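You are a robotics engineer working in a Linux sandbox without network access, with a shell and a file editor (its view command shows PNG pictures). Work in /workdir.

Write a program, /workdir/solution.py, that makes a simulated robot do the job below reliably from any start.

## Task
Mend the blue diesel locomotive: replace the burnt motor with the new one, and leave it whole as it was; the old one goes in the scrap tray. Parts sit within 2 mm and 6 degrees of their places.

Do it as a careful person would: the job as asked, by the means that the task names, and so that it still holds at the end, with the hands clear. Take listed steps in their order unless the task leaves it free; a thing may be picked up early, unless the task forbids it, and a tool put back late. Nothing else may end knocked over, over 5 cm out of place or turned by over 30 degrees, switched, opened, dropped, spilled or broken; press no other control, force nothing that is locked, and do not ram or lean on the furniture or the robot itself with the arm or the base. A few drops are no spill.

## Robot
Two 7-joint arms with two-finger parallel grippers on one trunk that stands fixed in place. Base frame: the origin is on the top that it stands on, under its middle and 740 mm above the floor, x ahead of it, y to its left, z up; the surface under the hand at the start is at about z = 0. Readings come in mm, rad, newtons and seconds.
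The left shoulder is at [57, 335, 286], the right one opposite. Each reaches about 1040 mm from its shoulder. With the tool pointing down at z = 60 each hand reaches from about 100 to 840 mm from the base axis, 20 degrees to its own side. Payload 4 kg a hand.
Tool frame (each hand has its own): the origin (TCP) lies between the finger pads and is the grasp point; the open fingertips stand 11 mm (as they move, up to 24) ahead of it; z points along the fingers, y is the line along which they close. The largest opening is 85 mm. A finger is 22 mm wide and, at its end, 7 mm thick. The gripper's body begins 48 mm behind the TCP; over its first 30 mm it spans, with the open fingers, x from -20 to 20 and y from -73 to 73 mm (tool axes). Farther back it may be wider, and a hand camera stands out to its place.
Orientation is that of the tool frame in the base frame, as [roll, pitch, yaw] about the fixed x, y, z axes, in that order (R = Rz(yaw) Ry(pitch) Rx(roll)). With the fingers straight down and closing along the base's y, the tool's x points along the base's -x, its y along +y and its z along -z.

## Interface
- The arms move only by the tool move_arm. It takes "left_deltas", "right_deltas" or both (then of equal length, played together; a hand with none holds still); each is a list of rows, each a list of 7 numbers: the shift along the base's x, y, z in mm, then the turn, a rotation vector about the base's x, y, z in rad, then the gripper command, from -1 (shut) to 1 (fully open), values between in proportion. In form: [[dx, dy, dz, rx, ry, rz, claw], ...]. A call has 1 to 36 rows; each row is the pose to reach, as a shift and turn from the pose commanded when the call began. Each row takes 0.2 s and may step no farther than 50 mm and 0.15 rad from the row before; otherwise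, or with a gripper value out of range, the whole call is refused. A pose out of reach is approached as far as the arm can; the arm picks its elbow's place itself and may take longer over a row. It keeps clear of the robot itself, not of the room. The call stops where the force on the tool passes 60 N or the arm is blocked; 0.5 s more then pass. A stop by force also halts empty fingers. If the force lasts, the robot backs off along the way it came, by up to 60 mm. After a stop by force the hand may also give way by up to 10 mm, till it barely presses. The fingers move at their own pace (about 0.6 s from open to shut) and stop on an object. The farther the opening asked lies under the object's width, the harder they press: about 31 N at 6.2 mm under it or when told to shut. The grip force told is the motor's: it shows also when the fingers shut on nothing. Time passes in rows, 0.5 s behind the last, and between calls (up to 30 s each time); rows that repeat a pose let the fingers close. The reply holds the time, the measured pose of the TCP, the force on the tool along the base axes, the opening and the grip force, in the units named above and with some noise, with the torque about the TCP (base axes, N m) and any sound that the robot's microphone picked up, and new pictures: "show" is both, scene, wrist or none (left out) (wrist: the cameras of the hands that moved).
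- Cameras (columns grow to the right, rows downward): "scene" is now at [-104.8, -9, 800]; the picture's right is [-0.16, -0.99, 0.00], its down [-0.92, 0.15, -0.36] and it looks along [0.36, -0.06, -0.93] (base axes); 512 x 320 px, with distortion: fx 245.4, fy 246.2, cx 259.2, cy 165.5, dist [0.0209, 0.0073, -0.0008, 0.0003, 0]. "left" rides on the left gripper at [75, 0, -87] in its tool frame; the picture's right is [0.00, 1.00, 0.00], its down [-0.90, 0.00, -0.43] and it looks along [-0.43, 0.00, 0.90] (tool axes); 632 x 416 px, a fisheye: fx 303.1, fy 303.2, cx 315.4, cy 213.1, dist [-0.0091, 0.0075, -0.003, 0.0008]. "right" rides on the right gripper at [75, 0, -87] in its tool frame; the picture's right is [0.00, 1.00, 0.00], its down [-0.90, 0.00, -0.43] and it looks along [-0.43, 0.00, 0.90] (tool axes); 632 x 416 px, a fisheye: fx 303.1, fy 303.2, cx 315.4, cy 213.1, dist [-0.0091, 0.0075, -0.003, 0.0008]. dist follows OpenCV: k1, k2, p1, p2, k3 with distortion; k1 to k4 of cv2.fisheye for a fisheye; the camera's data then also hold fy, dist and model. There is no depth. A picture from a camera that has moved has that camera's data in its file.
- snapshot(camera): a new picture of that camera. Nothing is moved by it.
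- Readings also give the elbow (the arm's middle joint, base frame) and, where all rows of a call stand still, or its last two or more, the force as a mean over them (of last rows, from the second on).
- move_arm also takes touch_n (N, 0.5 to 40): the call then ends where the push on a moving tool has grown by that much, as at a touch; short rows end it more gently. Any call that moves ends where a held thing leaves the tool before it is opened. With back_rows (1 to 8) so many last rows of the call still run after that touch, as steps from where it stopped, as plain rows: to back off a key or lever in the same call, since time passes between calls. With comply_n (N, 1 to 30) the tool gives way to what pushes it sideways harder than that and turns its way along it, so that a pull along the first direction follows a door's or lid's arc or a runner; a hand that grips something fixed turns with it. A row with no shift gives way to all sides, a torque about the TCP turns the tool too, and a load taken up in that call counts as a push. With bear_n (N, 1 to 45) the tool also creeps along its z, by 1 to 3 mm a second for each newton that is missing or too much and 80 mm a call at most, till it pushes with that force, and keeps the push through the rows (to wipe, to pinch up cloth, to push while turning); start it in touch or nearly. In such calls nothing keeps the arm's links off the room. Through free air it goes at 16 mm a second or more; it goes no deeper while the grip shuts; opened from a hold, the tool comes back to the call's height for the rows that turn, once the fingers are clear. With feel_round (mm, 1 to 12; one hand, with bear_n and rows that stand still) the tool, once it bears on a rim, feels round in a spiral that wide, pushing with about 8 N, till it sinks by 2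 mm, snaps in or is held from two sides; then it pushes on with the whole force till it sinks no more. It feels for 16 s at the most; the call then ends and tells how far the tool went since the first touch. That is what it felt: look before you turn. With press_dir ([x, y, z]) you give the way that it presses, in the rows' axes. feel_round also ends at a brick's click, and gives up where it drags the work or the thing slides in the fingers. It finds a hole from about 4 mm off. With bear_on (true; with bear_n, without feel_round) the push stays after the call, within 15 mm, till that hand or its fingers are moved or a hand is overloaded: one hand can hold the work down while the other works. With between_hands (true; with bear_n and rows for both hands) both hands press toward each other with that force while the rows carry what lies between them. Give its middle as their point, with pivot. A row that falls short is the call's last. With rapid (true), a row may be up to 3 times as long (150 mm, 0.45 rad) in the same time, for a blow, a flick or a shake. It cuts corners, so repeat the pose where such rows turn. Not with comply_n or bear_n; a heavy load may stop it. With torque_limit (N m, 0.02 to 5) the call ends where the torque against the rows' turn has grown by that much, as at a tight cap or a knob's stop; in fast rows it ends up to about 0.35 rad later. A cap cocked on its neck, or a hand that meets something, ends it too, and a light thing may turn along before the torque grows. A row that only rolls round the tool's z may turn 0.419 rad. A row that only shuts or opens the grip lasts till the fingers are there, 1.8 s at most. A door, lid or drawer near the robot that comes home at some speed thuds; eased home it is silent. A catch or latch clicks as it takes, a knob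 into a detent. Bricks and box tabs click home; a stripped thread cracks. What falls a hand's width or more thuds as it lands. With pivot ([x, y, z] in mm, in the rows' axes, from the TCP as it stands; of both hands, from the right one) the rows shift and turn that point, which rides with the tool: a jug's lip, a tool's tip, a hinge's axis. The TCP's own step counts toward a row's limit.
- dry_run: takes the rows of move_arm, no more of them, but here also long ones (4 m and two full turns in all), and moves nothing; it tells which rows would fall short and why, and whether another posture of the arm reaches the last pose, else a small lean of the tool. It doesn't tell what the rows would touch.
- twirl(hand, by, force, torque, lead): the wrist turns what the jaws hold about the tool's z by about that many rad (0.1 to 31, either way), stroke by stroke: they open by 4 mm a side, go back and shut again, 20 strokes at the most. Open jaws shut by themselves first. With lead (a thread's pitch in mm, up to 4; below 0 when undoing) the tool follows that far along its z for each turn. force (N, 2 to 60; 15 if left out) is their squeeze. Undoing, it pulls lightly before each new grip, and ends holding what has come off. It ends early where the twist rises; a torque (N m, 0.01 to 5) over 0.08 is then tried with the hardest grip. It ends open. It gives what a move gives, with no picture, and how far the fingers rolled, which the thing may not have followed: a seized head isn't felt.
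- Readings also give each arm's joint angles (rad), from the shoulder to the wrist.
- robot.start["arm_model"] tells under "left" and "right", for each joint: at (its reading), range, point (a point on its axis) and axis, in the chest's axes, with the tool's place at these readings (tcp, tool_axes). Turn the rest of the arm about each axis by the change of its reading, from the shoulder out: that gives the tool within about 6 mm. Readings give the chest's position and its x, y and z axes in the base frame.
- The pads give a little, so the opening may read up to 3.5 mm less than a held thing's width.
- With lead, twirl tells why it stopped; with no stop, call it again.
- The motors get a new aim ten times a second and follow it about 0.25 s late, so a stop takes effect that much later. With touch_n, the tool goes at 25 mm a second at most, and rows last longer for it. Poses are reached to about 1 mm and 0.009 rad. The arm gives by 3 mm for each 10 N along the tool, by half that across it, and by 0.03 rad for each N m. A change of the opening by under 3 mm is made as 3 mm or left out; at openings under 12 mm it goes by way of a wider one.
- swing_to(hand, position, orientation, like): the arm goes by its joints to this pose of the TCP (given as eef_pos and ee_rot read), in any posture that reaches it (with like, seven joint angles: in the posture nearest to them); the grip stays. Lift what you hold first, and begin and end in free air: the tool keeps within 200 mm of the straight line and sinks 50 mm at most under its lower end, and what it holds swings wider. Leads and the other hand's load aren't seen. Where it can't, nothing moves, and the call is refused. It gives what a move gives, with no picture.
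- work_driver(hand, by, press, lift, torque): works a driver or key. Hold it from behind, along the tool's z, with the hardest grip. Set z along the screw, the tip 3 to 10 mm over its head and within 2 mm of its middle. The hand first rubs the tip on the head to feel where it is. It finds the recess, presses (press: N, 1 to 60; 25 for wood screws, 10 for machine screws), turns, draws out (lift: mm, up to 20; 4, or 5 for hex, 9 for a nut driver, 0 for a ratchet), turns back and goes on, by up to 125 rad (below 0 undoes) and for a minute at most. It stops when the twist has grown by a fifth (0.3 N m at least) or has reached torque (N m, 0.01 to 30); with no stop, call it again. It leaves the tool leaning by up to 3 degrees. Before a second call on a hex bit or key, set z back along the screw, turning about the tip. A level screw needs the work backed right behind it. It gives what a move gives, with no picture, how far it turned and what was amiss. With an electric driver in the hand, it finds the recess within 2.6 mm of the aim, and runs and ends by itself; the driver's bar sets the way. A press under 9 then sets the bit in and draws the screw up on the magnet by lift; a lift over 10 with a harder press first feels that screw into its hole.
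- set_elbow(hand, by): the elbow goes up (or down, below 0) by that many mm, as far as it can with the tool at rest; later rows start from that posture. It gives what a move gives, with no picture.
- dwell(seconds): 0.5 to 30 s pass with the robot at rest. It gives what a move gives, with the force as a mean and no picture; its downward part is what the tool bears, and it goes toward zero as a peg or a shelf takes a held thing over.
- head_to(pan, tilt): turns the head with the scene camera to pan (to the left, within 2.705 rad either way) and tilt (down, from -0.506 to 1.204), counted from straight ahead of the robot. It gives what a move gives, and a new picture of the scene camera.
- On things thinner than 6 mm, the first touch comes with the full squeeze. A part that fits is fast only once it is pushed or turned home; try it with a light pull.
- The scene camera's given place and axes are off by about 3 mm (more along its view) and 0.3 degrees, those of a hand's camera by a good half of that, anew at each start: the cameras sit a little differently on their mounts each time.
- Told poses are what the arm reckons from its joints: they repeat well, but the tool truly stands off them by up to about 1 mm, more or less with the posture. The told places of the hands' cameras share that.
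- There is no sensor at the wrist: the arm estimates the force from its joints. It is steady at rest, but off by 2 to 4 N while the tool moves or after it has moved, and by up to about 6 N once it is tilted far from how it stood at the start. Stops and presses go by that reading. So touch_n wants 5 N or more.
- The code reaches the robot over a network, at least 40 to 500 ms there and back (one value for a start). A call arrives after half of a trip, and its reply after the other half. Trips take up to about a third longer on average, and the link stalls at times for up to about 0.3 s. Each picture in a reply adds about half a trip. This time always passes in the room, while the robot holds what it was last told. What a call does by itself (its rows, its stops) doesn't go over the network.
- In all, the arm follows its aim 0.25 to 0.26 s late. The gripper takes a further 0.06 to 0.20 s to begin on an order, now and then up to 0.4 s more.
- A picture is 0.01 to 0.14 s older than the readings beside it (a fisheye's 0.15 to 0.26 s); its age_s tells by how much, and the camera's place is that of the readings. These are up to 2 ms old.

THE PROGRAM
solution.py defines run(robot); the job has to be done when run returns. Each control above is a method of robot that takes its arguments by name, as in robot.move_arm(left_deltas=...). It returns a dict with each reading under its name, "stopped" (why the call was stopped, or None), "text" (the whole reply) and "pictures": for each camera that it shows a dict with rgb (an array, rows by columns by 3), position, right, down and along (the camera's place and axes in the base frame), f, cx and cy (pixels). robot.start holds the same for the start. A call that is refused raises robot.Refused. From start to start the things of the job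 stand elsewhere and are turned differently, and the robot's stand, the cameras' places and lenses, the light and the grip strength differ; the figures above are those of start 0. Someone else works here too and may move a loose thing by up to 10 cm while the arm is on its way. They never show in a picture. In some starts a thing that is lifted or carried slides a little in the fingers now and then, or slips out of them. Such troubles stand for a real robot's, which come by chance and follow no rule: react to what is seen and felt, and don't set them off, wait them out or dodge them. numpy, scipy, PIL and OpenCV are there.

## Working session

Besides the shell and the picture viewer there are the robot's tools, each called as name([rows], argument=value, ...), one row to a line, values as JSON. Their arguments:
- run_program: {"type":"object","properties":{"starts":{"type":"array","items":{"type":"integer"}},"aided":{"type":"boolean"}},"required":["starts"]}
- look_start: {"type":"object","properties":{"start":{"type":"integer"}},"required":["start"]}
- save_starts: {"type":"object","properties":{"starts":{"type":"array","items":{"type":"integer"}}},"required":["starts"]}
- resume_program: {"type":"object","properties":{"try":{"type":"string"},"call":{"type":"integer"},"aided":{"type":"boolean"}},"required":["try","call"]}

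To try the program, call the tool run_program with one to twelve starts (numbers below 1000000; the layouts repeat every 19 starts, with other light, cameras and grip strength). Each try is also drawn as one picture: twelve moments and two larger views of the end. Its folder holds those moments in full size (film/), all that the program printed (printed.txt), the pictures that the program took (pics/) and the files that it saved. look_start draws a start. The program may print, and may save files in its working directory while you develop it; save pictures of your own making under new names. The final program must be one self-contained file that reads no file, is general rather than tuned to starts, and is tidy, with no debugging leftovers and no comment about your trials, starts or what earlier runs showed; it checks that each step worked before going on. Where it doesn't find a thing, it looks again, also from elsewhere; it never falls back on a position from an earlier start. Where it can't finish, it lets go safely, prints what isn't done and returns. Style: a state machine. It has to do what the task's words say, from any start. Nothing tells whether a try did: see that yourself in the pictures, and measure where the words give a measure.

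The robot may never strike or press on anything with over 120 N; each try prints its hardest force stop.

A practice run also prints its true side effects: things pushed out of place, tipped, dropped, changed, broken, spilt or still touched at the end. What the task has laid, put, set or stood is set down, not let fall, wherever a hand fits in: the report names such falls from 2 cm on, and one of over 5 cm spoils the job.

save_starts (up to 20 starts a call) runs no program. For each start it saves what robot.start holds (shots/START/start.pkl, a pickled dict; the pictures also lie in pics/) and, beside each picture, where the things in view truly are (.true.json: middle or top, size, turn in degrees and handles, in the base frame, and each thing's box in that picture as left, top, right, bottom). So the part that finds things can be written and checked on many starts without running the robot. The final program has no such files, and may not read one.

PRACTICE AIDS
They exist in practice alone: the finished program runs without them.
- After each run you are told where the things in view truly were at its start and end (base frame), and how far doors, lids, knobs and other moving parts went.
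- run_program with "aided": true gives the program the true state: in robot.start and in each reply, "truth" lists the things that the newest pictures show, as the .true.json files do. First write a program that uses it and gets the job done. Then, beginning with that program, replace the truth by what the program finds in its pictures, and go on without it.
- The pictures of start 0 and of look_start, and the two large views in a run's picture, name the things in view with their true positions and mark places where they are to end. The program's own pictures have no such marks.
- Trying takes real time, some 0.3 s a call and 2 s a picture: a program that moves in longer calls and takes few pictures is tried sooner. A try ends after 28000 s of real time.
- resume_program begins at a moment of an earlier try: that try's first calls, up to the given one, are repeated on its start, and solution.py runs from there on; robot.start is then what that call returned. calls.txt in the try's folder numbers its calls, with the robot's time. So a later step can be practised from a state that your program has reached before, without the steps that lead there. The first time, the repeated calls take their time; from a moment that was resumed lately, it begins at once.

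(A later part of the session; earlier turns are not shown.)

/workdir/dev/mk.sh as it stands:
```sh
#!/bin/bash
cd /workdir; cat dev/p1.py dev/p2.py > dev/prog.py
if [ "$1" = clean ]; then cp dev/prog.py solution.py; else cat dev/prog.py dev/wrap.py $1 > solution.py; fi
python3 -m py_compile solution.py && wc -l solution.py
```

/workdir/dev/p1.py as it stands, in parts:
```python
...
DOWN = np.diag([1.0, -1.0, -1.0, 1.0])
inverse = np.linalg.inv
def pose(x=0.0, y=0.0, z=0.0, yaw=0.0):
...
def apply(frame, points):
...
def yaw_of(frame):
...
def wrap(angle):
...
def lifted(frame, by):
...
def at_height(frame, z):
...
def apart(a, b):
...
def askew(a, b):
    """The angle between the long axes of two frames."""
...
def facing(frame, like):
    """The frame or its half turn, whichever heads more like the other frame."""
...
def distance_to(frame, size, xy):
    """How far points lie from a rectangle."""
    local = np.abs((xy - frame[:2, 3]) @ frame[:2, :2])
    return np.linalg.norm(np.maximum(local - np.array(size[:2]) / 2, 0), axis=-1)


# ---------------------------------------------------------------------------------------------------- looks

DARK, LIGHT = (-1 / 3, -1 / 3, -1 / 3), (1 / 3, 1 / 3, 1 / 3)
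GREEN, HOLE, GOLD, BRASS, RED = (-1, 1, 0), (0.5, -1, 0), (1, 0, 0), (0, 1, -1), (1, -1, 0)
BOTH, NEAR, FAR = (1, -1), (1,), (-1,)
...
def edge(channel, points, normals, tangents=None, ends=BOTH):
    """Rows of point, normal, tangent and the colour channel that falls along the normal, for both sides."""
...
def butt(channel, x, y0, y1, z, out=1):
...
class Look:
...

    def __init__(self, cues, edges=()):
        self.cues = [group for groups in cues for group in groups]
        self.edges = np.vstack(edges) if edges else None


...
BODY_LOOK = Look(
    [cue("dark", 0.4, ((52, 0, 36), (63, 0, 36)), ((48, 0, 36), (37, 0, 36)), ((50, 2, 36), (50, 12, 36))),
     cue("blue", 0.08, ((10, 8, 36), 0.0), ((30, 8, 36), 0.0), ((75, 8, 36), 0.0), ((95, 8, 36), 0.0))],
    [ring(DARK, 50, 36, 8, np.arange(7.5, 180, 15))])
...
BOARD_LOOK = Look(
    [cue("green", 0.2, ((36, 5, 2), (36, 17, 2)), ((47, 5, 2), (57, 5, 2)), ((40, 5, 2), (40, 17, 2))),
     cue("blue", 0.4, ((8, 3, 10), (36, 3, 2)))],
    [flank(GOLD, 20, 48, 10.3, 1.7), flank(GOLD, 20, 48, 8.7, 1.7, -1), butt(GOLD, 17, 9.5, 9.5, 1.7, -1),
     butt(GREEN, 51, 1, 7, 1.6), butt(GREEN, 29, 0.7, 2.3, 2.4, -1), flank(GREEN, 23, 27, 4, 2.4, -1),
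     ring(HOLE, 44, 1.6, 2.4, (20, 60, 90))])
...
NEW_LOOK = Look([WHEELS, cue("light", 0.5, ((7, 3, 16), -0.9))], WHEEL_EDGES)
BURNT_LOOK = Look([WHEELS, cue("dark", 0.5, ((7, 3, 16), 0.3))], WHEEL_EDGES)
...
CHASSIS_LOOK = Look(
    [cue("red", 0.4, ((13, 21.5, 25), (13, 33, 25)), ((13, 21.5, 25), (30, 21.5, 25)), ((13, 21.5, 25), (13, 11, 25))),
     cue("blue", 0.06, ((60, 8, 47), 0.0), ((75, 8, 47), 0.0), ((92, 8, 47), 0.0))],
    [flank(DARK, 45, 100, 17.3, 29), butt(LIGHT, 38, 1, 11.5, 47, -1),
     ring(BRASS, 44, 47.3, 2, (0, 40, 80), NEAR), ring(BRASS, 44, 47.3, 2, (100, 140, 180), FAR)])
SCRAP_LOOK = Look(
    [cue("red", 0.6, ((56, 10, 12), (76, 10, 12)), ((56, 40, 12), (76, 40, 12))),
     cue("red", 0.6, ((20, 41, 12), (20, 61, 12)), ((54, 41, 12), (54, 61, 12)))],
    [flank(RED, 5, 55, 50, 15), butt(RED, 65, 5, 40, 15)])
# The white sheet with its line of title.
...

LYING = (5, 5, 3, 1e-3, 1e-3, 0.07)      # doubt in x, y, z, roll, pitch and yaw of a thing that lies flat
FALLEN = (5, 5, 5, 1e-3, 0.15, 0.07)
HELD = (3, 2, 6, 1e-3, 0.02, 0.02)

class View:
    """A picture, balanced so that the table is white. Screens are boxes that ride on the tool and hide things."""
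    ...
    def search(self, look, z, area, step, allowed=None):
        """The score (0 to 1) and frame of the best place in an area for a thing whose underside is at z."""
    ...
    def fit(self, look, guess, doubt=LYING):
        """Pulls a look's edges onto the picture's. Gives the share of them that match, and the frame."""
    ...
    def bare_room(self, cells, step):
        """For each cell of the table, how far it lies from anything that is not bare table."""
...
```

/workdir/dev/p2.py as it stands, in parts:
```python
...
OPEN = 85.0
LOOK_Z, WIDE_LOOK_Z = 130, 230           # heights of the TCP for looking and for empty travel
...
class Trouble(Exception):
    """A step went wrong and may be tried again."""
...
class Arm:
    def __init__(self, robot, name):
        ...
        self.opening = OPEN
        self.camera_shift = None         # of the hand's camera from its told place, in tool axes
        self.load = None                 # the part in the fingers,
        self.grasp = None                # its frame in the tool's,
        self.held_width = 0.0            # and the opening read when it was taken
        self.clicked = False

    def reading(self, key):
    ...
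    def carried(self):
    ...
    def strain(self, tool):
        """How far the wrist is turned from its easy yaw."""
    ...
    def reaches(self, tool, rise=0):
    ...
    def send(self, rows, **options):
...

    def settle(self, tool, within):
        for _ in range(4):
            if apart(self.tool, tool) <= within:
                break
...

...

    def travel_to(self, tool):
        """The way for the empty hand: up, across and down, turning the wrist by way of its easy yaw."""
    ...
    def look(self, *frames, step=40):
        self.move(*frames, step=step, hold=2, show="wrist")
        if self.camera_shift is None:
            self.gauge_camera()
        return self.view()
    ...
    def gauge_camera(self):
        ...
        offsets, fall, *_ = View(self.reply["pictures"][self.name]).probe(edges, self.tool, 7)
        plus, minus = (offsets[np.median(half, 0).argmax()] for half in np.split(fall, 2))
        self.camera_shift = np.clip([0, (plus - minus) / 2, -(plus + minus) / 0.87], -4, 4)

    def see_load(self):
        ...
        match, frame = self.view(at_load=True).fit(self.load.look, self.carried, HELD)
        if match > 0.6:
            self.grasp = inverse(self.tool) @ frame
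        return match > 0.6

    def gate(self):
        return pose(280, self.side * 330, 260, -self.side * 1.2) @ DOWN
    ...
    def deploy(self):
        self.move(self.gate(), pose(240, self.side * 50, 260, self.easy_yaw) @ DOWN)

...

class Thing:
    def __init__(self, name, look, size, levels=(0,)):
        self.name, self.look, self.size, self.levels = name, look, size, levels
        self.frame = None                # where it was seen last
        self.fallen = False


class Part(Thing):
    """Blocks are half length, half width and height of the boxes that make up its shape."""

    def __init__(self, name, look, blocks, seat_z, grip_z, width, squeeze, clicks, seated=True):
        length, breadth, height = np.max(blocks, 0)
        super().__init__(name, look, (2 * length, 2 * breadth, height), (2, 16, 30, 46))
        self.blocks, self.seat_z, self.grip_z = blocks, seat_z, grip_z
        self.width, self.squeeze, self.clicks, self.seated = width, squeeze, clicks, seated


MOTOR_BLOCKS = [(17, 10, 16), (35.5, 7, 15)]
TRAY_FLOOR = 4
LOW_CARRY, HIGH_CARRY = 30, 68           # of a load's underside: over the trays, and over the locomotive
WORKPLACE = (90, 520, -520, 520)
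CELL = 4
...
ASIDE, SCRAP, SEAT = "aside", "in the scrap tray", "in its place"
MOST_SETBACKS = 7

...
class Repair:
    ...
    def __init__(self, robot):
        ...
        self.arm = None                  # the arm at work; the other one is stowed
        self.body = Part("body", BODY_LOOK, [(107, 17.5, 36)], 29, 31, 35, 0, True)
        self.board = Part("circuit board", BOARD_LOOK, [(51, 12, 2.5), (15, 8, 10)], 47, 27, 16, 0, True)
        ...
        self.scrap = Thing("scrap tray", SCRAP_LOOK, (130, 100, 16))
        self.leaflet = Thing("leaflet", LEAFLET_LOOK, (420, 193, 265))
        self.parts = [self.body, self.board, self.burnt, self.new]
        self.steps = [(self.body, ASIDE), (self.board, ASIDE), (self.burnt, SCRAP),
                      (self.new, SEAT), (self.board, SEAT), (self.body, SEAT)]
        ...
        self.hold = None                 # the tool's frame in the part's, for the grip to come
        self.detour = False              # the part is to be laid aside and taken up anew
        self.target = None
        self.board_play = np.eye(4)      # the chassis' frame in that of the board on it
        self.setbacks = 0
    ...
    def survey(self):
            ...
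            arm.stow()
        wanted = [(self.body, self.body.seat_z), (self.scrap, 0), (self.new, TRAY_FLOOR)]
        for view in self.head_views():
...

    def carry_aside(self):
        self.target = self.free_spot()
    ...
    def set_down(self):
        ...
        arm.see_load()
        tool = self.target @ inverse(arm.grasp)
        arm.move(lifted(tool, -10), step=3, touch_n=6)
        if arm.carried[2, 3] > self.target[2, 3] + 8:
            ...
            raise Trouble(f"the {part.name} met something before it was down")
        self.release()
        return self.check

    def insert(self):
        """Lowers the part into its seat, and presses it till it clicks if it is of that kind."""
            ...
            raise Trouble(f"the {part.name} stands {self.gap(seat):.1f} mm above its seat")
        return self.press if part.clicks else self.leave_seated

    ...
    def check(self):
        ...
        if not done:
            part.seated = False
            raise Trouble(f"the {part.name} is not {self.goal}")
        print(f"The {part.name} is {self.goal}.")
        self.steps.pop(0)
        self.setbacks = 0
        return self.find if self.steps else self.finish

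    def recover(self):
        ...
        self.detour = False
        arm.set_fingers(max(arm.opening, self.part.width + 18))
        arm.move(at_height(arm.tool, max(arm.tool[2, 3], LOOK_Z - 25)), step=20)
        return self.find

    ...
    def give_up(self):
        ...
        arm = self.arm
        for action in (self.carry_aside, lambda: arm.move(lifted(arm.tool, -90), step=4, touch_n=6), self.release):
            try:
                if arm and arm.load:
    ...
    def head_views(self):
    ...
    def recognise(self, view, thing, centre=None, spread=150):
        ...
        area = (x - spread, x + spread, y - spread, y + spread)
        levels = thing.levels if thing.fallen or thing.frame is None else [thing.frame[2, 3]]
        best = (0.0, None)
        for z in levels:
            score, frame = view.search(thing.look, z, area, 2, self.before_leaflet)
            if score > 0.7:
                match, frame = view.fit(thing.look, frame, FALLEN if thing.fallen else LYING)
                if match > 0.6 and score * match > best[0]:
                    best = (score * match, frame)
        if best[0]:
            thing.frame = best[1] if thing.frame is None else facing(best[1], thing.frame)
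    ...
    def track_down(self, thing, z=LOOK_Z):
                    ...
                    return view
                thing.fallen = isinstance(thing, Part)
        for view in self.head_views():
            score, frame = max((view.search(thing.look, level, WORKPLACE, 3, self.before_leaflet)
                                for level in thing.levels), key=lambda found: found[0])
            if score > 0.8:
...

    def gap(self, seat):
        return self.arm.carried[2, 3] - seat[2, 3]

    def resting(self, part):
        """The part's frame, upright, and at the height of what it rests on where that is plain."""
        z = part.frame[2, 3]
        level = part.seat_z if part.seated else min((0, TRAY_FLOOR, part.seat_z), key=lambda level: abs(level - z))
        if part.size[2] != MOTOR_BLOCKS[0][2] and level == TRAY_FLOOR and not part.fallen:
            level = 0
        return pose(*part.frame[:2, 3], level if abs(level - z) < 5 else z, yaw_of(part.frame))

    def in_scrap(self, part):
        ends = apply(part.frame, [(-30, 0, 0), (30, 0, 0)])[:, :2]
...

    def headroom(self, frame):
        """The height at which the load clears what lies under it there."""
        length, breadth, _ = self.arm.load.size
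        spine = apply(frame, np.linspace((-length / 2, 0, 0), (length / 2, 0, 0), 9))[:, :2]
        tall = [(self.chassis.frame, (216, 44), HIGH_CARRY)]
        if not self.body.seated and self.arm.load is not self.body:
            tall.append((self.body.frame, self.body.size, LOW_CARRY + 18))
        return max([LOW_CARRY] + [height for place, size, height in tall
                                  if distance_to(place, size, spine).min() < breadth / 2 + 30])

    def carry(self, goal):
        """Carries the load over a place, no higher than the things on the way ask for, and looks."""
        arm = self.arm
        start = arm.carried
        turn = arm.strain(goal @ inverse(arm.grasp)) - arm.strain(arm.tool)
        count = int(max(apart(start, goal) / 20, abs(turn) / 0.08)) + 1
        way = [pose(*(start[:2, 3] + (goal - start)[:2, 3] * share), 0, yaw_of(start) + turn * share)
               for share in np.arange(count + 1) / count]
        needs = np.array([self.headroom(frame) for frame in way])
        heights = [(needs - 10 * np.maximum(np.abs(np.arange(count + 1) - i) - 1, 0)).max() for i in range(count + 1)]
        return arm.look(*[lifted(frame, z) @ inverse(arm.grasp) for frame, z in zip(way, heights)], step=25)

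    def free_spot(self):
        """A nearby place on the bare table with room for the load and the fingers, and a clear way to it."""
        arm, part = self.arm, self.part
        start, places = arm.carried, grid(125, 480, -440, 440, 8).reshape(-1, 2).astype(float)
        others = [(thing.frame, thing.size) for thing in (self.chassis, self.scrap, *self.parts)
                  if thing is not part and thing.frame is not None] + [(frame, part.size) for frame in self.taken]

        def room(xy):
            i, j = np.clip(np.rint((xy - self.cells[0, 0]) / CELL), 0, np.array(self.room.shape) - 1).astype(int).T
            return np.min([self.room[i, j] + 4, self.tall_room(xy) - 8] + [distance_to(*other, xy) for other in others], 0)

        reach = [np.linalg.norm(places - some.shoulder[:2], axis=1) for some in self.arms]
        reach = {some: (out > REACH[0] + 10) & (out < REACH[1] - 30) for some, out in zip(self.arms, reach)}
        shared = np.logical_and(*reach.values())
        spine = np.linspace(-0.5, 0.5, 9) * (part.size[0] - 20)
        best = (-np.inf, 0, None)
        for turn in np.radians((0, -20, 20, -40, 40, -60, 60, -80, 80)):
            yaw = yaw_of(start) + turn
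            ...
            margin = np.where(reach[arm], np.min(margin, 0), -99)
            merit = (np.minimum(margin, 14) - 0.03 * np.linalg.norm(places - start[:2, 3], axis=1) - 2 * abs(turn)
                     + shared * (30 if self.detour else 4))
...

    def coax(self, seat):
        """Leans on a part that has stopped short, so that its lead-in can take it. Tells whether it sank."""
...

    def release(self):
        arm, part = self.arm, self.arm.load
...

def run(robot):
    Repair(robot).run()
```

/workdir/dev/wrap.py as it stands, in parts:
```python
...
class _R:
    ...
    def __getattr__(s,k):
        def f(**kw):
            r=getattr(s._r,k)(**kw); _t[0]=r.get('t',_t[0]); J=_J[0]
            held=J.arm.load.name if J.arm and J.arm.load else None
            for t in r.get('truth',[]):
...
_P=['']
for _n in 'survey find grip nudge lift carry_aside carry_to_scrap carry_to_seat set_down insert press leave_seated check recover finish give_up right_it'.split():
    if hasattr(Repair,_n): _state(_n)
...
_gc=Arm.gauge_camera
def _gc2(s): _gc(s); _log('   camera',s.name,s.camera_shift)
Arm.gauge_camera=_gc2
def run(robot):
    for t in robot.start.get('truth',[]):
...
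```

```bash
cd /workdir; cp dev/p2.py dev/p2_old.py; python3 - <<'E'
def rep(s,a,b,n=1):
    assert s.count(a)==n,(s.count(a),a); return s.replace(a,b)
def between(s,a,b,new):
    i=s.index(a); j=s.index(b,i); return s[:i]+new+s[j:]
s=open('dev/p1.py').read()
s=rep(s,"""    def __init__(self, cues, edges=()):
        self.cues = [group for groups in cues for group in groups]
""","""    def __init__(self, cues, edges=(), enough=0.7):
        self.enough = enough             # the score that makes a place worth measuring
        self.cues = [group for groups in cues for group in groups]
""")
s=rep(s,"butt(RED, 65, 5, 40, 15)])","butt(RED, 65, 5, 40, 15)], enough=0.5)")
s=rep(s,"""LYING = (5, 5, 3, 1e-3, 1e-3, 0.07)      # doubt in x, y, z, roll, pitch and yaw of a thing that lies flat
FALLEN = (5, 5, 5, 1e-3, 0.15, 0.07)
""","""LYING = (5, 5, 3, 1e-3, 1e-3, 0.07)      # doubt in x, y, z, roll, pitch and yaw of a thing that lies flat
FALLEN = (5, 5, 6, 1e-3, 1e-3, 0.07)
""")
open('dev/p1.py','w').write(s)

s=open('dev/p2.py').read()
s=rep(s,"""        self.camera_shift = None         # of the hand's camera from its told place, in tool axes
        self.load = None                 # the part in the fingers,
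        self.grasp = None                # its frame in the tool's,
        self.held_width = 0.0            # and the opening read when it was taken
""","""        self.fingertips = 0              # how sharply their inner edges showed, summed over the pictures
        self.camera_shift = np.zeros(3)  # of the hand's camera from its told place, in tool axes
        self.load = None                 # the part in the fingers,
        self.grasp = None                # its frame in the tool's,
        self.held_width = 0.0            # the opening read when it was taken,
        self.misjudged = 0.0             # and how much too high the camera saw it then
""")
s=rep(s,"""    def settle(self, tool, within):
        for _ in range(4):
""","""    def settle(self, tool, within):
        for _ in range(3):
""")
s=rep(s,"""    def travel_to(self, tool):""","""    def pinch(self, part):
        \"\"\"Shuts the fingers on each width that the part has. Gives by how much they stay too wide or narrow.\"\"\"
        for width in part.widths:
            self.set_fingers(max(width - part.squeeze, 0))
            if self.reading("width") > width - 1.6:
                break
        return self.reading("width") - width

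    def travel_to(self, tool):""")
s=rep(s,"""        if self.camera_shift is None:
            self.gauge_camera()""","""        if self.opening == OPEN:
            self.gauge_camera()""")
s=between(s,"        plus, minus = (offsets[np.median","        self.camera_shift = np.clip","""        self.fingertips = self.fingertips + np.median(np.split(fall, 2), 1)
        plus, minus = offsets[self.fingertips.argmax(1)]
""")
s=between(s,"        if match > 0.6:\n            self.grasp","        return match > 0.6","""        if match > 0.6:
            depth, self.grasp = self.grasp[2, 3], inverse(self.tool) @ lifted(frame, -self.misjudged)
            if abs(self.grasp[2, 3] - depth) < 1.5:
                self.grasp[2, 3] = depth
""")
s=rep(s,"self.move(self.gate(), pose(240, self.side * 50, 260, self.easy_yaw) @ DOWN)","self.look(self.gate(), pose(260, self.side * 50, 240, self.easy_yaw) @ DOWN)")
s=between(s,"class Thing:","MOTOR_BLOCKS =",'''class Thing:
    def __init__(self, name, look, size):
        self.name, self.look, self.size = name, look, size
        self.frame = None                # where it was seen last
        self.level = 0                   # the height of what it rests on
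        self.fallen = False              # its level and its tilt are unknown


class Part(Thing):
    """Blocks are half length, half width and height of the boxes that make up its shape. The first of its widths
    is that of the upright part; the fingers are told to shut by `squeeze` more."""

    def __init__(self, name, look, blocks, seat_z, grip_z, widths, squeeze):
        length, breadth, height = np.max(blocks, 0)
        super().__init__(name, look, (2 * length, 2 * breadth, height))
        self.blocks, self.seat_z, self.grip_z, self.widths, self.squeeze = blocks, seat_z, grip_z, widths, squeeze
        self.level, self.seated = seat_z, True


''')
s=between(s,"TRAY_FLOOR = 4","WORKPLACE","""TRAY, TRAY_FLOOR = (130, 100, 16), 4
ANY_LEVEL = (2, 16, 30, 46)
LOW_CARRY = 28                           # of a load's underside: over the trays, with room for it to slide
""")
s=between(s,"        self.body = Part(","        self.leaflet =",'''        self.body = Part("body", BODY_LOOK, [(107, 17.5, 36)], 29, 31, [35], 35)
        self.board = Part("circuit board", BOARD_LOOK, [(51, 12, 2.5), (15, 8, 10)], 47, 26.8, [16], 16)
        self.burnt = Part("burnt motor", BURNT_LOOK, MOTOR_BLOCKS, 29, 28.8, [20, 16], 2.5)
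        self.new = Part("new motor", NEW_LOOK, MOTOR_BLOCKS, 29, 28.5, [20, 16], 2.5)
        self.new.level, self.new.seated = TRAY_FLOOR, False
        self.chassis = Thing("chassis", CHASSIS_LOOK, (270, 70, 57))
        self.scrap = Thing("scrap tray", SCRAP_LOOK, TRAY)
        self.spares = Thing("spares tray", None, TRAY)
''')
s=rep(s,"""        self.parts = [self.body, self.board, self.burnt, self.new]
""","""        self.motors = [self.burnt, self.new]
        self.parts = [self.body, self.board, *self.motors]
""")
s=between(s,"        wanted = [(self.body","    def carry_aside",'''        wanted = [self.body, self.scrap, self.new]
        for view in self.head_views():
            for thing in wanted:
                if thing.frame is None:
                    score, frame = view.search(thing.look, thing.level, WORKPLACE, 3, self.before_leaflet)
                    thing.frame = frame if score > 0.8 else None
            if all(thing.frame is not None for thing in wanted):
                break
        for thing in wanted:
            if thing.frame is None:
                self.track_down(thing)
        self.chassis.frame = at_height(self.body.frame, 0)
        self.spares.frame = at_height(self.new.frame, 0)
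        self.new.frame = facing(self.new.frame, self.body.frame)
        return self.find

    def find(self):
        """Brings a hand that can take the part over it."""
        part, body = self.part, self.body
        if part.seated:
            part.frame = at_height(self.chassis.frame, part.seat_z)
        for _ in range(4):
            expected = part.frame
            self.use(self.plan_grip())
            view = self.track_down(part)
            if part.seated:
                self.chassis.frame = at_height(part.frame, 0)
            if self.goal == SCRAP and self.in_scrap(part):
                return self.check
            if apart(part.frame, expected) < 20 and askew(part.frame, expected) < 0.2:
                break
        else:
            raise Trouble(f"the {part.name} is not where it was a moment ago")
        if part.fallen and part is not body:
            self.recognise(view, body, spread=80)
            if part.frame[2, 3] < 20 and distance_to(body.frame, body.size, part.frame[:2, 3]) < 34:
                self.steps.insert(0, (body, ASIDE))
                raise Trouble(f"the body leaves no room to take the {part.name}")
        return self.grip

    def grip(self):
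        """Measures the part from close by and takes it. The fingers feel for the right height."""
        arm, part = self.arm, self.part
        opening = arm.opening = part.widths[0] + (12 if part.fallen else 18)
        hover = lifted(self.resting(part) @ self.hold, part.size[2] + 34 - part.grip_z)
        hover = at_height(hover, max(hover[2, 3], 82 * part.fallen))
        match, frame = arm.look(*arm.travel_to(hover)).fit(part.look, part.frame, FALLEN if part.fallen else LYING)
        if match < 0.6:
            raise Trouble(f"the {part.name} doesn't show clearly from close by")
        part.frame = frame
        tool = lifted(self.resting(part) @ self.hold, -2 * part.fallen)
        arm.settle(at_height(tool, arm.tool[2, 3]), 0.7)
        for _ in range(5):
            blocked = arm.move(tool, step=5, touch_n=8)
            if blocked:
                arm.move(lifted(arm.tool, 1.5))
            excess = arm.pinch(part)
            if abs(excess) < 1.6 and arm.reading("grip_force") > 6:
                arm.load, arm.held_width = part, arm.reading("width")
                arm.grasp, arm.misjudged = inverse(arm.tool) @ self.resting(part), (frame - self.resting(part))[2, 3]
                arm.grasp[1, 3] = 0
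                return self.lift
            arm.set_fingers(opening)
            if excess > 0:
                tool = lifted(arm.tool, 4 if part.fallen else 1.5)
            elif not part.fallen:
                break
            elif blocked:
                return self.drag_clear
            else:
                tool = lifted(arm.tool, -7)
        raise Trouble(f"the fingers didn't close on the {part.name}")

    def drag_clear(self):
        """A finger has landed on something beside the part: draws the part away from the nearest wall."""
        spot = self.resting(self.part)
        flanks = apply(spot, [(0, 20, 0), (0, -20, 0)])[:, :2]
        left, right = np.min([beyond_rim(self.chassis.frame, self.chassis.size, flanks),
                              *(abs(beyond_rim(tray.frame, TRAY, flanks)) for tray in (self.scrap, self.spares))], 0)
        self.stroke(spot if left > right else spot @ pose(yaw=np.pi), 28)
        raise Trouble(f"the {self.part.name} had to be drawn clear")

    def topple(self):
        """Tips a motor that lies on its side over by its upper edge."""
        self.stroke(self.resting(self.part) @ pose(y=10), 16)
        raise Trouble(f"the {self.part.name} lay on its side")

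    def lift(self):
        """Draws the part straight up, off its catches if it has any."""
        arm, part = self.arm, self.part
        part.seated = False
        arm.move(lifted(arm.tool, 8), step=2)
        arm.look(lifted(arm.tool, max(0, self.headroom(arm.carried) - arm.carried[2, 3])), step=12)
        square = arm.see_load() and not part.fallen and not self.held_on_side()
        self.detour |= self.goal == SEAT and not square
        if self.detour or self.goal == ASIDE:
            return self.carry_aside
        return self.carry_to_scrap if self.goal == SCRAP else self.carry_to_seat

''')
s=between(s,"        tool = self.target @ inverse(arm.grasp)\n","    def insert",'''        leeway = 22 if part.fallen else 10
        arm.move(lifted(self.target, -leeway) @ inverse(arm.grasp), step=3, touch_n=6)
        if arm.carried[2, 3] > self.target[2, 3] + leeway:
            self.taken.append(self.target)
            self.detour = True
            raise Trouble(f"the {part.name} met something before it was down")
        self.release(self.target[2, 3])
        return self.check

''')
s=rep(s,"return self.press if part.clicks else self.leave_seated","return self.leave_seated if part in self.motors else self.press")
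s=rep(s,"""        self.release()
        self.part.seated = True""","""        self.release(self.part.seat_z)
        self.part.seated = True""")
s=rep(s,"""            self.detour = False
            return self.find
        if self.goal == SCRAP:""","""            self.detour = False
            return self.topple if part is self.new and self.held_on_side() else self.find
        if self.goal == SCRAP:""")
s=rep(s,"""            part.seated = False
            raise Trouble(f"the {part.name} is not {self.goal}")
        print(f"The {part.name} is {self.goal}.")
        self.steps.pop(0)
        self.setbacks = 0
""","""            part.seated, part.fallen = False, True
            raise Trouble(f"the {part.name} is not {self.goal}")
        print(f"The {part.name} is {self.goal}.")
        self.steps.pop(0)
""")
s=rep(s,"MOST_SETBACKS = 7","MOST_SETBACKS = 14")
s=rep(s,"arm.set_fingers(max(arm.opening, self.part.width + 18))","arm.set_fingers(max(arm.opening, arm.reading(\"width\") + 10) if arm.tool[2, 3] < 90 else arm.opening)") if False else s
s=rep(s,"""        arm.set_fingers(max(arm.opening, self.part.width + 18))
        arm.move(at_height(arm.tool, max(arm.tool[2, 3], LOOK_Z - 25)), step=20)
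""","""        if arm.reading("grip_force") > 6:
            arm.set_fingers(min(arm.reading("width") + 10, OPEN))
        arm.move(at_height(arm.tool, max(arm.tool[2, 3], LOOK_Z - 25)), step=20)
""")
s=rep(s,"""lambda: arm.move(lifted(arm.tool, -90), step=4, touch_n=6), self.release):""","""lambda: arm.move(lifted(arm.tool, -90), step=4, touch_n=6),
                       lambda: self.release(0)):""")
s=between(s,"        levels = thing.levels if","        if best[0]:","""        best = (0.0, None)
        for z in ANY_LEVEL if thing.fallen else [thing.level]:
            score, frame = view.search(thing.look, z, area, 2, self.before_leaflet)
            if score > thing.look.enough:
                match, frame = view.fit(thing.look, frame, FALLEN if thing.fallen else LYING)
                if match > 0.6 and score * match > best[0]:
                    best = (score * match, frame)
""")
s=rep(s,"thing.fallen = isinstance(thing, Part)","thing.fallen = thing in self.parts and not thing.seated")
s=rep(s,"for level in thing.levels), key","for level in (ANY_LEVEL if thing.fallen else [thing.level])), key")
s=between(s,"    def resting","    def in_scrap",'''    def resting(self, part):
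        """The part's frame, at the height of what it rests on where that is known."""
        return pose(*part.frame[:2, 3], max(part.frame[2, 3], 0) if part.fallen else part.level, yaw_of(part.frame))

    def held_on_side(self):
        return self.arm.held_width < self.part.widths[0] - 2

''')
s=between(s,"    def headroom","    def free_spot",'''    def headroom(self, frame):
        """The height at which the load clears what lies under it there."""
        load, chassis = self.arm.load, self.chassis.frame
        spine = apply(frame, np.linspace(-0.5, 0.5, 9)[:, None] * (load.size[0], 0, 0))[:, :2]
        between_blocks = abs((inverse(chassis) @ frame)[0, 3]) < 4 and askew(frame, chassis) < 0.1
        tall = [(chassis, (216, 44), 47 if load in self.motors and between_blocks else 63 + 5 * self.board.seated)]
        if load is not self.body:
            tall.append((self.body.frame, self.body.size, 47))
        near = [height for place, size, height in tall if distance_to(place, size, spine).min() < load.size[1] / 2 + 20]
        return max([LOW_CARRY] + near) + 12 * load.fallen

    def way(self, corners):
        """The load's frames from corner to corner, each no higher than the things on the way ask for."""
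        arm, way = self.arm, [at_height(corners[0], 0)]
        for start, end in zip(corners, corners[1:]):
            turn = arm.strain(end @ inverse(arm.grasp)) - arm.strain(start @ inverse(arm.grasp))
            count = int(max(apart(start, end) / 20, abs(turn) / 0.08)) + 1
            way += [pose(*(start[:2, 3] + (end - start)[:2, 3] * share), 0, yaw_of(start) + turn * share)
                    for share in np.arange(1, count + 1) / count]
        needs, steps = np.array([self.headroom(frame) for frame in way]), np.arange(len(way))
        return [at_height(frame, (needs - 10 * np.maximum(abs(steps - i) - 1, 0)).max()) for i, frame in enumerate(way)]

    def carry(self, goal):
        """Carries the load over a place and looks. A motor goes along a side of the stand where that is lower."""
        arm, chassis = self.arm, self.chassis.frame
        start = arm.carried
        ways = [self.way([start, goal])]
        heading = yaw_of(min(start, goal, key=lambda frame: apart(frame, chassis)))
        for side in BOTH if arm.load in self.motors else ():
            spots = [apply(chassis, (np.clip((inverse(chassis) @ end)[0, 3], -140, 140), side * 66, 0))
                     for end in (start, goal)]
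            corners = [pose(*spot, heading) for spot in spots]
            way = self.way([start, *corners, goal])
            if all(arm.reaches(frame @ inverse(arm.grasp)) and self.elbow_room(frame) > 55 for frame in way[1:-1]):
                ways.append(way)
        way = min(ways, key=lambda way: sum(frame[2, 3] - LOW_CARRY + 3 for frame in way))
        return arm.look(*[frame @ inverse(arm.grasp) for frame in way], step=25)

''')
s=rep(s,"for thing in (self.chassis, self.scrap, *self.parts)","for thing in (self.chassis, self.scrap, self.spares, *self.parts)")
s=rep(s,"np.minimum(margin, 14) - 0.03 *","np.minimum(margin, 14) + 0.4 * np.minimum(margin, 40) - 0.06 *")
s=between(s,"    def release","def run(robot)",'''    def stroke(self, spot, length):
        """Bears on the part's top with the shut fingers, and draws it along the spot's y axis."""
        arm = self.arm
        tool = facing(spot, arm.tool) @ DOWN
        arm.move(at_height(arm.tool, max(arm.tool[2, 3], spot[2, 3] + 60)))
        arm.opening = 0
        arm.move(at_height(tool, arm.tool[2, 3]), hold=3)
        if arm.move(at_height(tool, 27), step=3, touch_n=6):
            arm.move(lifted(arm.tool, -1.5))
            arm.send([np.r_[spot[:3, 1] * done, 0, 0, 0] for done in np.arange(0, length + 1, 2)], bear_n=4)

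    def release(self, level):
        arm, part = self.arm, self.arm.load
        part.frame, part.level, part.fallen = pose(*arm.carried[:2, 3], level, yaw_of(arm.carried)), level, False
        arm.load = None
        arm.set_fingers(part.widths[0] + 14)
        arm.move(arm.tool @ pose(z=-part.size[2] - 8), step=12)


''')
open('dev/p2.py','w').write(s)
s=open('dev/p1.py').read()
s=rep(s,"""    return np.linalg.norm(np.maximum(local - np.array(size[:2]) / 2, 0), axis=-1)
""","""    return np.linalg.norm(np.maximum(local - np.array(size[:2]) / 2, 0), axis=-1)


def beyond_rim(frame, size, xy):
    \"\"\"How far points lie outside a rectangle's rim; inside it, below zero.\"\"\"
    return (np.abs((xy - frame[:2, 3]) @ frame[:2, :2]) - np.array(size[:2]) / 2).max(-1)
""")
open('dev/p1.py','w').write(s)
s=open('dev/wrap.py').read()
s=rep(s,"grip nudge lift","grip drag_clear topple lift")
s=rep(s,"def _gc2(s): _gc(s); _log('   camera',s.name,s.camera_shift)","def _gc2(s):\n    o=s.camera_shift; _gc(s)\n    if np.abs(o-s.camera_shift).max()>0.3: _log('   camera',s.name,s.camera_shift)")
s=rep(s,"""            r=getattr(s._r,k)(**kw); _t[0]=r.get('t',_t[0]); J=_J[0]
""","""            J=_J[0]; r=None
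            if _DROP and k=='move_arm' and J.arm and J.arm.load and J.arm.load.name.split()[0]==_DROP[0][0] and _S[0] in _DROP[0][1] and kw.get('show') and len(kw[J.arm.name+'_deltas'])>3:
                _,_,share,kick=_DROP.pop(0); key=J.arm.name+'_deltas'; rows=[list(x) for x in kw[key]]; i=min(int(share*len(rows)),len(rows)-3); rows=rows[:i+3]; c=rows[0][6]
                for x in rows[i:]: x[6]=2*(J.arm.held_width+8)/85-1
                s._r.move_arm(**{key:rows}); r=s._r.move_arm(**{key:[[0,0,0,0,0,0,c]]*2},show='wrist'); r['stopped']='TEST the held thing left the tool'; _log('   TEST DROP')
            r=r or getattr(s._r,k)(**kw); _t[0]=r.get('t',_t[0])
""")
s=rep(s,"_S=['']","_S=['']; _DROP=[]")
open('dev/wrap.py','w').write(s)
E
grep -n "\.width\b\|HIGH_CARRY\|\.levels\|\.clicks" dev/p2.py; cat > dev/x4.py <<'E'

def run(robot):
    J=_J[0]=Repair(_R(robot)); a=J.arm=J.arms[0]; a.camera_shift=np.array([0,1.3,-1.1]); R=np.radians
    J.chassis.frame=pose(358,-46,0,R(-98)); J.scrap.frame=pose(367,191,0,R(-103)); J.spares.frame=pose(316,-337,0,R(-78)); J.new.frame=pose(316,-337,4,R(-78))
    J.leaflet.frame=pose(542,-120,0,R(-86)); J.body.frame=pose(262,2,0,R(-98)); J.board.frame=pose(173,-46,0,R(-97)); J.burnt.frame=pose(359,36,60,R(-98))
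    for p in (J.body,J.board,J.burnt): p.seated=False; p.level=0
    J.burnt.fallen=True; J.steps=J.steps[2:]
    J.room=View(_pk.load(open('/workdir/runs/012_start2/01_survey_body.pkl','rb'))).bare_room(J.cells,CELL) if 0 else np.full(J.cells.shape[:2],200.)
    J.survey=J.recover
    try: J.run()
    except Exception: _log(_tb.format_exc()); _bi.print(_tb.format_exc()[-600:])
    _bi.print('left:',len(J.steps),'t',_t[0])
E
dev/mk.sh dev/x4.py; grep -n "^4[0-9] \|^5[0-2] " runs/012_start2/calls.txt
```

```text
1209 solution.py
40:40 83.6 s move_arm
41:41 84.4 s move_arm
42:42 86.1 s move_arm
43:43 88.4 s move_arm
44:44 91.9 s move_arm
45:45 94.5 s move_arm
46:46 95.8 s move_arm
47:47 97.1 s move_arm
48:48 98.0 s move_arm
49:49 100.2 s move_arm
50:50 101.0 s move_arm
51:51 102.0 s move_arm
52:52 103.2 s move_arm
```

resume_program(try="012_start2", call=41, aided=true)

```text
start 2: the program ran to its end; ended at 255 s after 103 calls; force stops 0; side effects: none; picture: runs/018_start2/film.png
truly, at the start (base frame, mm): service stand middle [358.0, -46.0, 12.0], turned -98.0 degrees; new motor middle [316.0, -337.0, 12.0], turned -78.0 degrees; diesel chassis middle [358.0, -46.0, 33.0], turned -98.0 degrees; locomotive body middle [358.0, -46.0, 47.0], turned -98.0 degrees; diesel scrap top [367.0, 191.0, 4.0], turned -103.0 degrees; locomotive leaflet middle [542.0, -120.0, 133.0], turned -86.0 degrees; spares tray middle [316.0, -337.0, 8.0], turned -78.0 degrees; scrap tray middle [367.0, 191.0, 8.0], turned -103.0 degrees
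truly, at the end (base frame, mm): service stand middle [358.0, -46.0, 12.0], turned -98.0 degrees; new motor middle [358.0, -45.0, 37.0], turned -98.0 degrees; diesel chassis middle [358.0, -46.0, 33.0], turned -98.0 degrees; locomotive body middle [358.0, -46.0, 47.0], turned -98.0 degrees; burnt motor middle [368.0, 193.0, 12.0], turned -103.0 degrees; diesel scrap top [367.0, 191.0, 4.0], turned -103.0 degrees; green t-shirt middle [315.0, 594.0, 34.0], its own corners (two of the hem, then the upper outer ends) [[293.0, 564.0, 1.0], [303.0, 622.0, 1.0], [283.0, 689.0, 1.0], [359.0, 544.0, 1.0]], the middle of its top edge [320.0, 629.0, 60.0], 18% lying open; red t-shirt middle [74.0, 616.0, 34.0], its own corners (two of the hem, then the upper outer ends) [[96.0, 646.0, 1.0], [87.0, 588.0, 1.0], [106.0, 521.0, 1.0], [31.0, 666.0, 1.0]], the middle of its top edge [70.0, 581.0, 60.0], 17% lying open; spares tray middle [316.0, -337.0, 8.0], turned -78.0 degrees
92.9 Setback: the body leaves no room to take the burnt motor.
229.1 Setback: the body stands 3.0 mm above its seat.
left: 0 t 255.2
```

```bash
cd /workdir; cut -c1-200 runs/018_start2/log.txt | sed -n '1,32p'; echo ...; cut -c1-200 runs/018_start2/log.txt | tail -42
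```

```text
85.8 recover pic0 r tcp[359.6  36.2 106. ]  
   camera right [ 0.  -0.1 -4. ]
      weak fit BURNT_LOOK 0.46 pic1 [352.8 -52.7   5.3]
      weak fit BURNT_LOOK 0.5 pic1 [357.8 -46.8  17.7]
      weak fit BURNT_LOOK 0.39 pic1 [358.5 -30.8  31.2]
      weak fit BURNT_LOOK 0.45 pic1 [358.2 -18.3  43.8]
   camera right [ 0.   1.4 -1.8]
      weak fit BURNT_LOOK 0.57 pic2 [279.8  38.1  27.4]
      weak fit BURNT_LOOK 0.55 pic2 [357.6 -26.4  43.9]
      weak fit BURNT_LOOK 0.64 pic3 [272.1  29.3   6. ]
      weak fit BURNT_LOOK 0.41 pic3 [273.6  36.2  31.5]
92.9 find pic3 r tcp[272.5  29.8 129.8] body:err[ 1.2 -0.3 -0.2  0.5] 
>>> Setback: the body leaves no room to take the burnt motor.
94.4 recover pic3 r tcp[272.5  29.9 129.8]  
96.2 find pic4 r tcp[242.1   3.8 129.6] body:err[ 1.  -0.2 -0.1  0.4] 
103.8 grip pic5 r tcp[242.9   4.1  39. ] grasp[-0.7  0.  39. ] pitch-0.1 w35.2 g40.6 body:err[ 2.7 -0.2  0.  -0.5] 
106.6 lift pic6 r tcp[241.8   3.8  66.9] grasp[-0.4  0.3 39. ] pitch-0.1 w35.2 g40.8 body:err[ 1.7  0.  -0.1 -0.6] 
109.9 carry_aside pic7 r tcp[213.5 168.3  67. ] grasp[-0.4  0.3 39. ] pitch-0.1 w35.2 g41.2 body:err[ 2.3  0.5  0.  -0.5] 
       113.1 off [-0.6  0.2  0.2  0.1] F [-0.5, 0.7, -1.2] touch
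115.7 set_down pic7 r tcp[213.  168.   83.2]  
>>> The body is aside.
117.8 check pic8 r tcp[213.  168.4 104.4] {'name': 'locomotive body', 'centre': [214.0, 170.0, 18.0], 'size': [214.0, 35.0, 36.0], 'yaw': -109.0, 'tilt': 0, 'foot_top_z': [0.0, 36.0]} 
      weak fit BURNT_LOOK 0.39 pic9 [272.3  36.9  33.8]
      weak fit BURNT_LOOK 0.42 pic9 [336.  -51.4  42.7]
120.3 find pic9 r tcp[271.9  25.4 130.7] burnt motor:err[ 0.3 -0.6  1.4  0.1] 
126.8 grip pic10 r tcp[271.   28.   27.1] grasp[ 0.2  0.  26.7] pitch0.1 w20.0 g19.8 burnt motor:err[0.7 0.1 0.4 0.1] 
129.9 lift pic11 r tcp[270.9  28.7  66.8] grasp[-0.9 -0.1 26.7] pitch-0.1 w20.0 g19.7 burnt motor:err[ 2.1 -0.1  0.1 -0.1] 
133.2 carry_to_scrap pic12 r tcp[367.5 191.4  66.5] grasp[-0.9 -0.1 26.7] pitch-0.1 w20.0 g20.5 burnt motor:err[ 1.7 -0.4  0.8  0.2] 
       137.2 off [-0.6 -0.   0.3 -0. ] F [1.2, 0.0, -0.7] touch
139.5 set_down pic12 r tcp[367.7 192.3  55.3]  
>>> The burnt motor is in the scrap tray.
141.8 check pic13 r tcp[366.9 192.  104.8] {'name': 'burnt motor', 'centre': [368.0, 193.0, 12.0], 'size': [71.0, 20.0, 16.0], 'yaw': -103.0, 'tilt': 0, 'foot_top_z': [4.0, 20.0]} 
...
    196.1 move_arm ['heard: snap']
       196.1 off [0.4 0.8 0.3 0.1] F [-0.2, -3.6, 13.7] 
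       196.9 off [0.4 0.7 0.3 0.1] F [1.3, -2.1, 1.9] 
196.9 press pic24 r tcp[357.4 -45.8  73.8] grasp[-1.4  0.5 26.8] pitch-0.5 w16.0 g40.8 circuit board:err[ 1.5 -0.1  0.   0.5] 
199.6 leave_seated pic24 r tcp[356.  -45.6  90.4]  
      weak fit CHASSIS_LOOK 0.6 pic25 [356.8 -46.9  -1. ]
>>> The circuit board is in its place.
200.8 check pic25 r tcp[357.5 -46.2 105.5] {'name': 'circuit board', 'centre': [358.0, -46.0, 52.0], 'size': [102.0, 24.0, 10.0], 'yaw': -98.0, 'tilt': 0, 'foot_top_z': [47.0, 57.0]} 
204.2 find pic26 r tcp[213.5 167.6 129.6] body:err[ 1.2 -0.4 -0.9  0.3] 
211.1 grip pic27 r tcp[213.1 168.4  30.9] grasp[ 0.   0.  30.9] pitch-0.0 w34.8 g40.7 body:err[ 1.8 -0.2  0.   0.3] 
214.0 lift pic28 r tcp[213.6 168.6  59.2] grasp[-0.1 -0.3 30.9] pitch0.0 w34.8 g40.9 body:err[ 1.6 -0.1  0.3  0.4] 
217.9 carry_to_seat pic29 r tcp[303.9 -62.5  98.6] grasp[-0.3  0.1 30.9] pitch0.0 w34.8 g40.4 body:err[1.7 0.3 0.7 0.5] chassis:err[ 1.3 -0.4 -1.2  0.3] 
       219.5 off [-0.1 -0.1 39.7  0.2] F [-0.7, 0.6, -1.6] 
       222.7 off [-0.2 -0.4 15.6  0.1] F [0.3, 0.9, -2.3] touch
       223.6 off [-0.1 -0.5 13.6  0. ] F [0.4, 0.0, -1.2] 
       224.4 off [-0.2 -0.5 11.4  0. ] F [0.3, 0.9, -0.2] 
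       225.2 off [ 0.2 -0.4  8.1  0. ] F [1.2, 0.7, -0.5] 
       226.7 off [-0.4 -0.4  3.3  0. ] F [0.5, 0.8, 0.0] touch
       227.5 off [-0.4 -0.4  3.2  0. ] F [0.4, 0.2, 3.8] 
       228.3 off [-0.4 -0.4  3.1  0. ] F [-0.8, -1.1, 10.8] 
       229.1 off [-0.5 -0.3  3.   0.1] F [-1.7, -2.0, 15.4] 
229.1 insert pic30 r tcp[357.2 -46.5  65. ] grasp[-0.3 -0.2 34.2] pitch0.1 w34.8 g41.0 body:err[ 1.8 -0.6  0.8  0.4] 
>>> Setback: the body stands 3.0 mm above its seat.
230.9 recover pic31 r tcp[357.5 -47.3  94.9] grasp[-0.3 -0.1 34.2] pitch0.1 w34.8 g40.3 body:err[ 1.5 -0.1  0.7 -0.1] 
232.9 carry_to_seat pic32 r tcp[304.9 -61.9 102.2] grasp[-0.3  0.2 34.2] pitch0.2 w34.8 g40.2 body:err[1.2 0.2 1.  0.3] chassis:err[ 1.1 -1.  -0.7  0.3] 
       234.4 off [ 0.3  0.7 39.1 -0.1] F [-0.2, 1.0, -1.1] 
       236.8 off [-0.9 -0.5 31.9  0.1] F [-1.2, 0.8, -1.8] 
       237.8 off [ 0.4 -0.5 31.6  0.2] F [0.1, 1.0, -2.0] 
       240.9 off [0.  0.5 2.9 0.1] F [0.1, 1.3, -0.4] touch
       241.8 off [-0.1  0.5  2.6  0.1] F [0.4, 0.9, 3.4] 
       242.6 off [-0.1  0.5  2.5  0.1] F [-0.9, -0.5, 10.4] 
       243.4 off [-0.1  0.5  2.4  0.1] F [-1.6, -1.3, 14.7] 
243.4 insert pic33 r tcp[357.5 -46.5  64.9] grasp[-0.5 -0.1 34.2] pitch0.2 w34.8 g40.8 body:err[ 1.9 -0.3  0.7  0.5] 
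    244.2 move_arm ['heard: snap']
       244.2 off [0.4 0.1 1.6 0.1] F [-2.6, -2.6, 18.6] 
       245.0 off [0.4 0.1 1.6 0.1] F [0.4, 0.8, 4.3] 
245.0 press pic33 r tcp[357.  -47.   64.1] grasp[-0.5 -0.1 34.2] pitch0.2 w34.8 g40.7 body:err[ 1.5 -0.9  0.9  0.5] 
248.1 leave_seated pic33 r tcp[357.  -46.9 106.3]  
>>> The body is in its place.
249.3 check pic34 r tcp[357.3 -47.3 105.1] {'name': 'locomotive body', 'centre': [358.0, -46.0, 47.0], 'size': [214.0, 35.0, 36.0], 'yaw': -98.0, 'tilt': 0, 'foot_top_z': [29.0, 65.0]} 
>>> The locomotive is mended.
255.2 finish pic34  
```

```bash
cd /workdir; cat > dev/ed.py <<'E'
def rep(s,a,b,n=1):
    assert s.count(a)==n,(s.count(a),a); return s.replace(a,b)
def between(s,a,b,new):
    i=s.index(a); j=s.index(b,i); return s[:i]+new+s[j:]
E
python3 - <<'E'
import sys; sys.path.insert(0,'dev')
from ed import *
s=open('dev/p2.py').read()
s=rep(s,'''is that of the upright part; the fingers are told to shut by `squeeze` more."""''','''is that of the upright part; the fingers are told to shut by `squeeze` more. Less than `lead_in` above its
    seat, it has found its way in."""''')
s=rep(s,"widths, squeeze):","widths, squeeze, lead_in):")
s=rep(s,"self.level, self.seated = seat_z, True","self.lead_in, self.level, self.seated = lead_in, seat_z, True")
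s=rep(s,"[35], 35)","[35], 35, 6)"); s=rep(s,"[16], 16)","[16], 16, 3.3)"); s=rep(s,"[20, 16], 2.5)","[20, 16], 2.5, 2.5)",2)
s=between(s,"        for _ in range(4):\n            arm.move(lifted(seat, -6)","        return self.leave_seated if","""        for _ in range(4):
            arm.move(lifted(seat, -6) @ inverse(arm.grasp), step=3, touch_n=6)
            if not self.coax():
                break
        if not self.found_its_way():
            raise Trouble(f"the {part.name} stands {self.gap():.1f} mm above its seat")
""")
s=between(s,"    def gap(","    def resting",'''    def gap(self):
        return self.arm.carried[2, 3] - self.part.seat_z

    def found_its_way(self):
        return self.arm.clicked or self.gap() < self.part.lead_in

''')
s=between(s,"    def coax","    def stroke",'''    def coax(self):
        """Leans on a part that has stopped short, so that its lead-in can take it. Tells whether it is sinking."""
        arm, before = self.arm, self.gap()
        for _ in range(3):
            if self.found_its_way() or arm.push > 12:
                break
            arm.send([(0, 0, -2.5, 0, 0, 0)])
        return not self.found_its_way() and self.gap() < before - 2.5

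''')
open('dev/p2.py','w').write(s)
E
dev/mk.sh
```

```text
1201 solution.py
```

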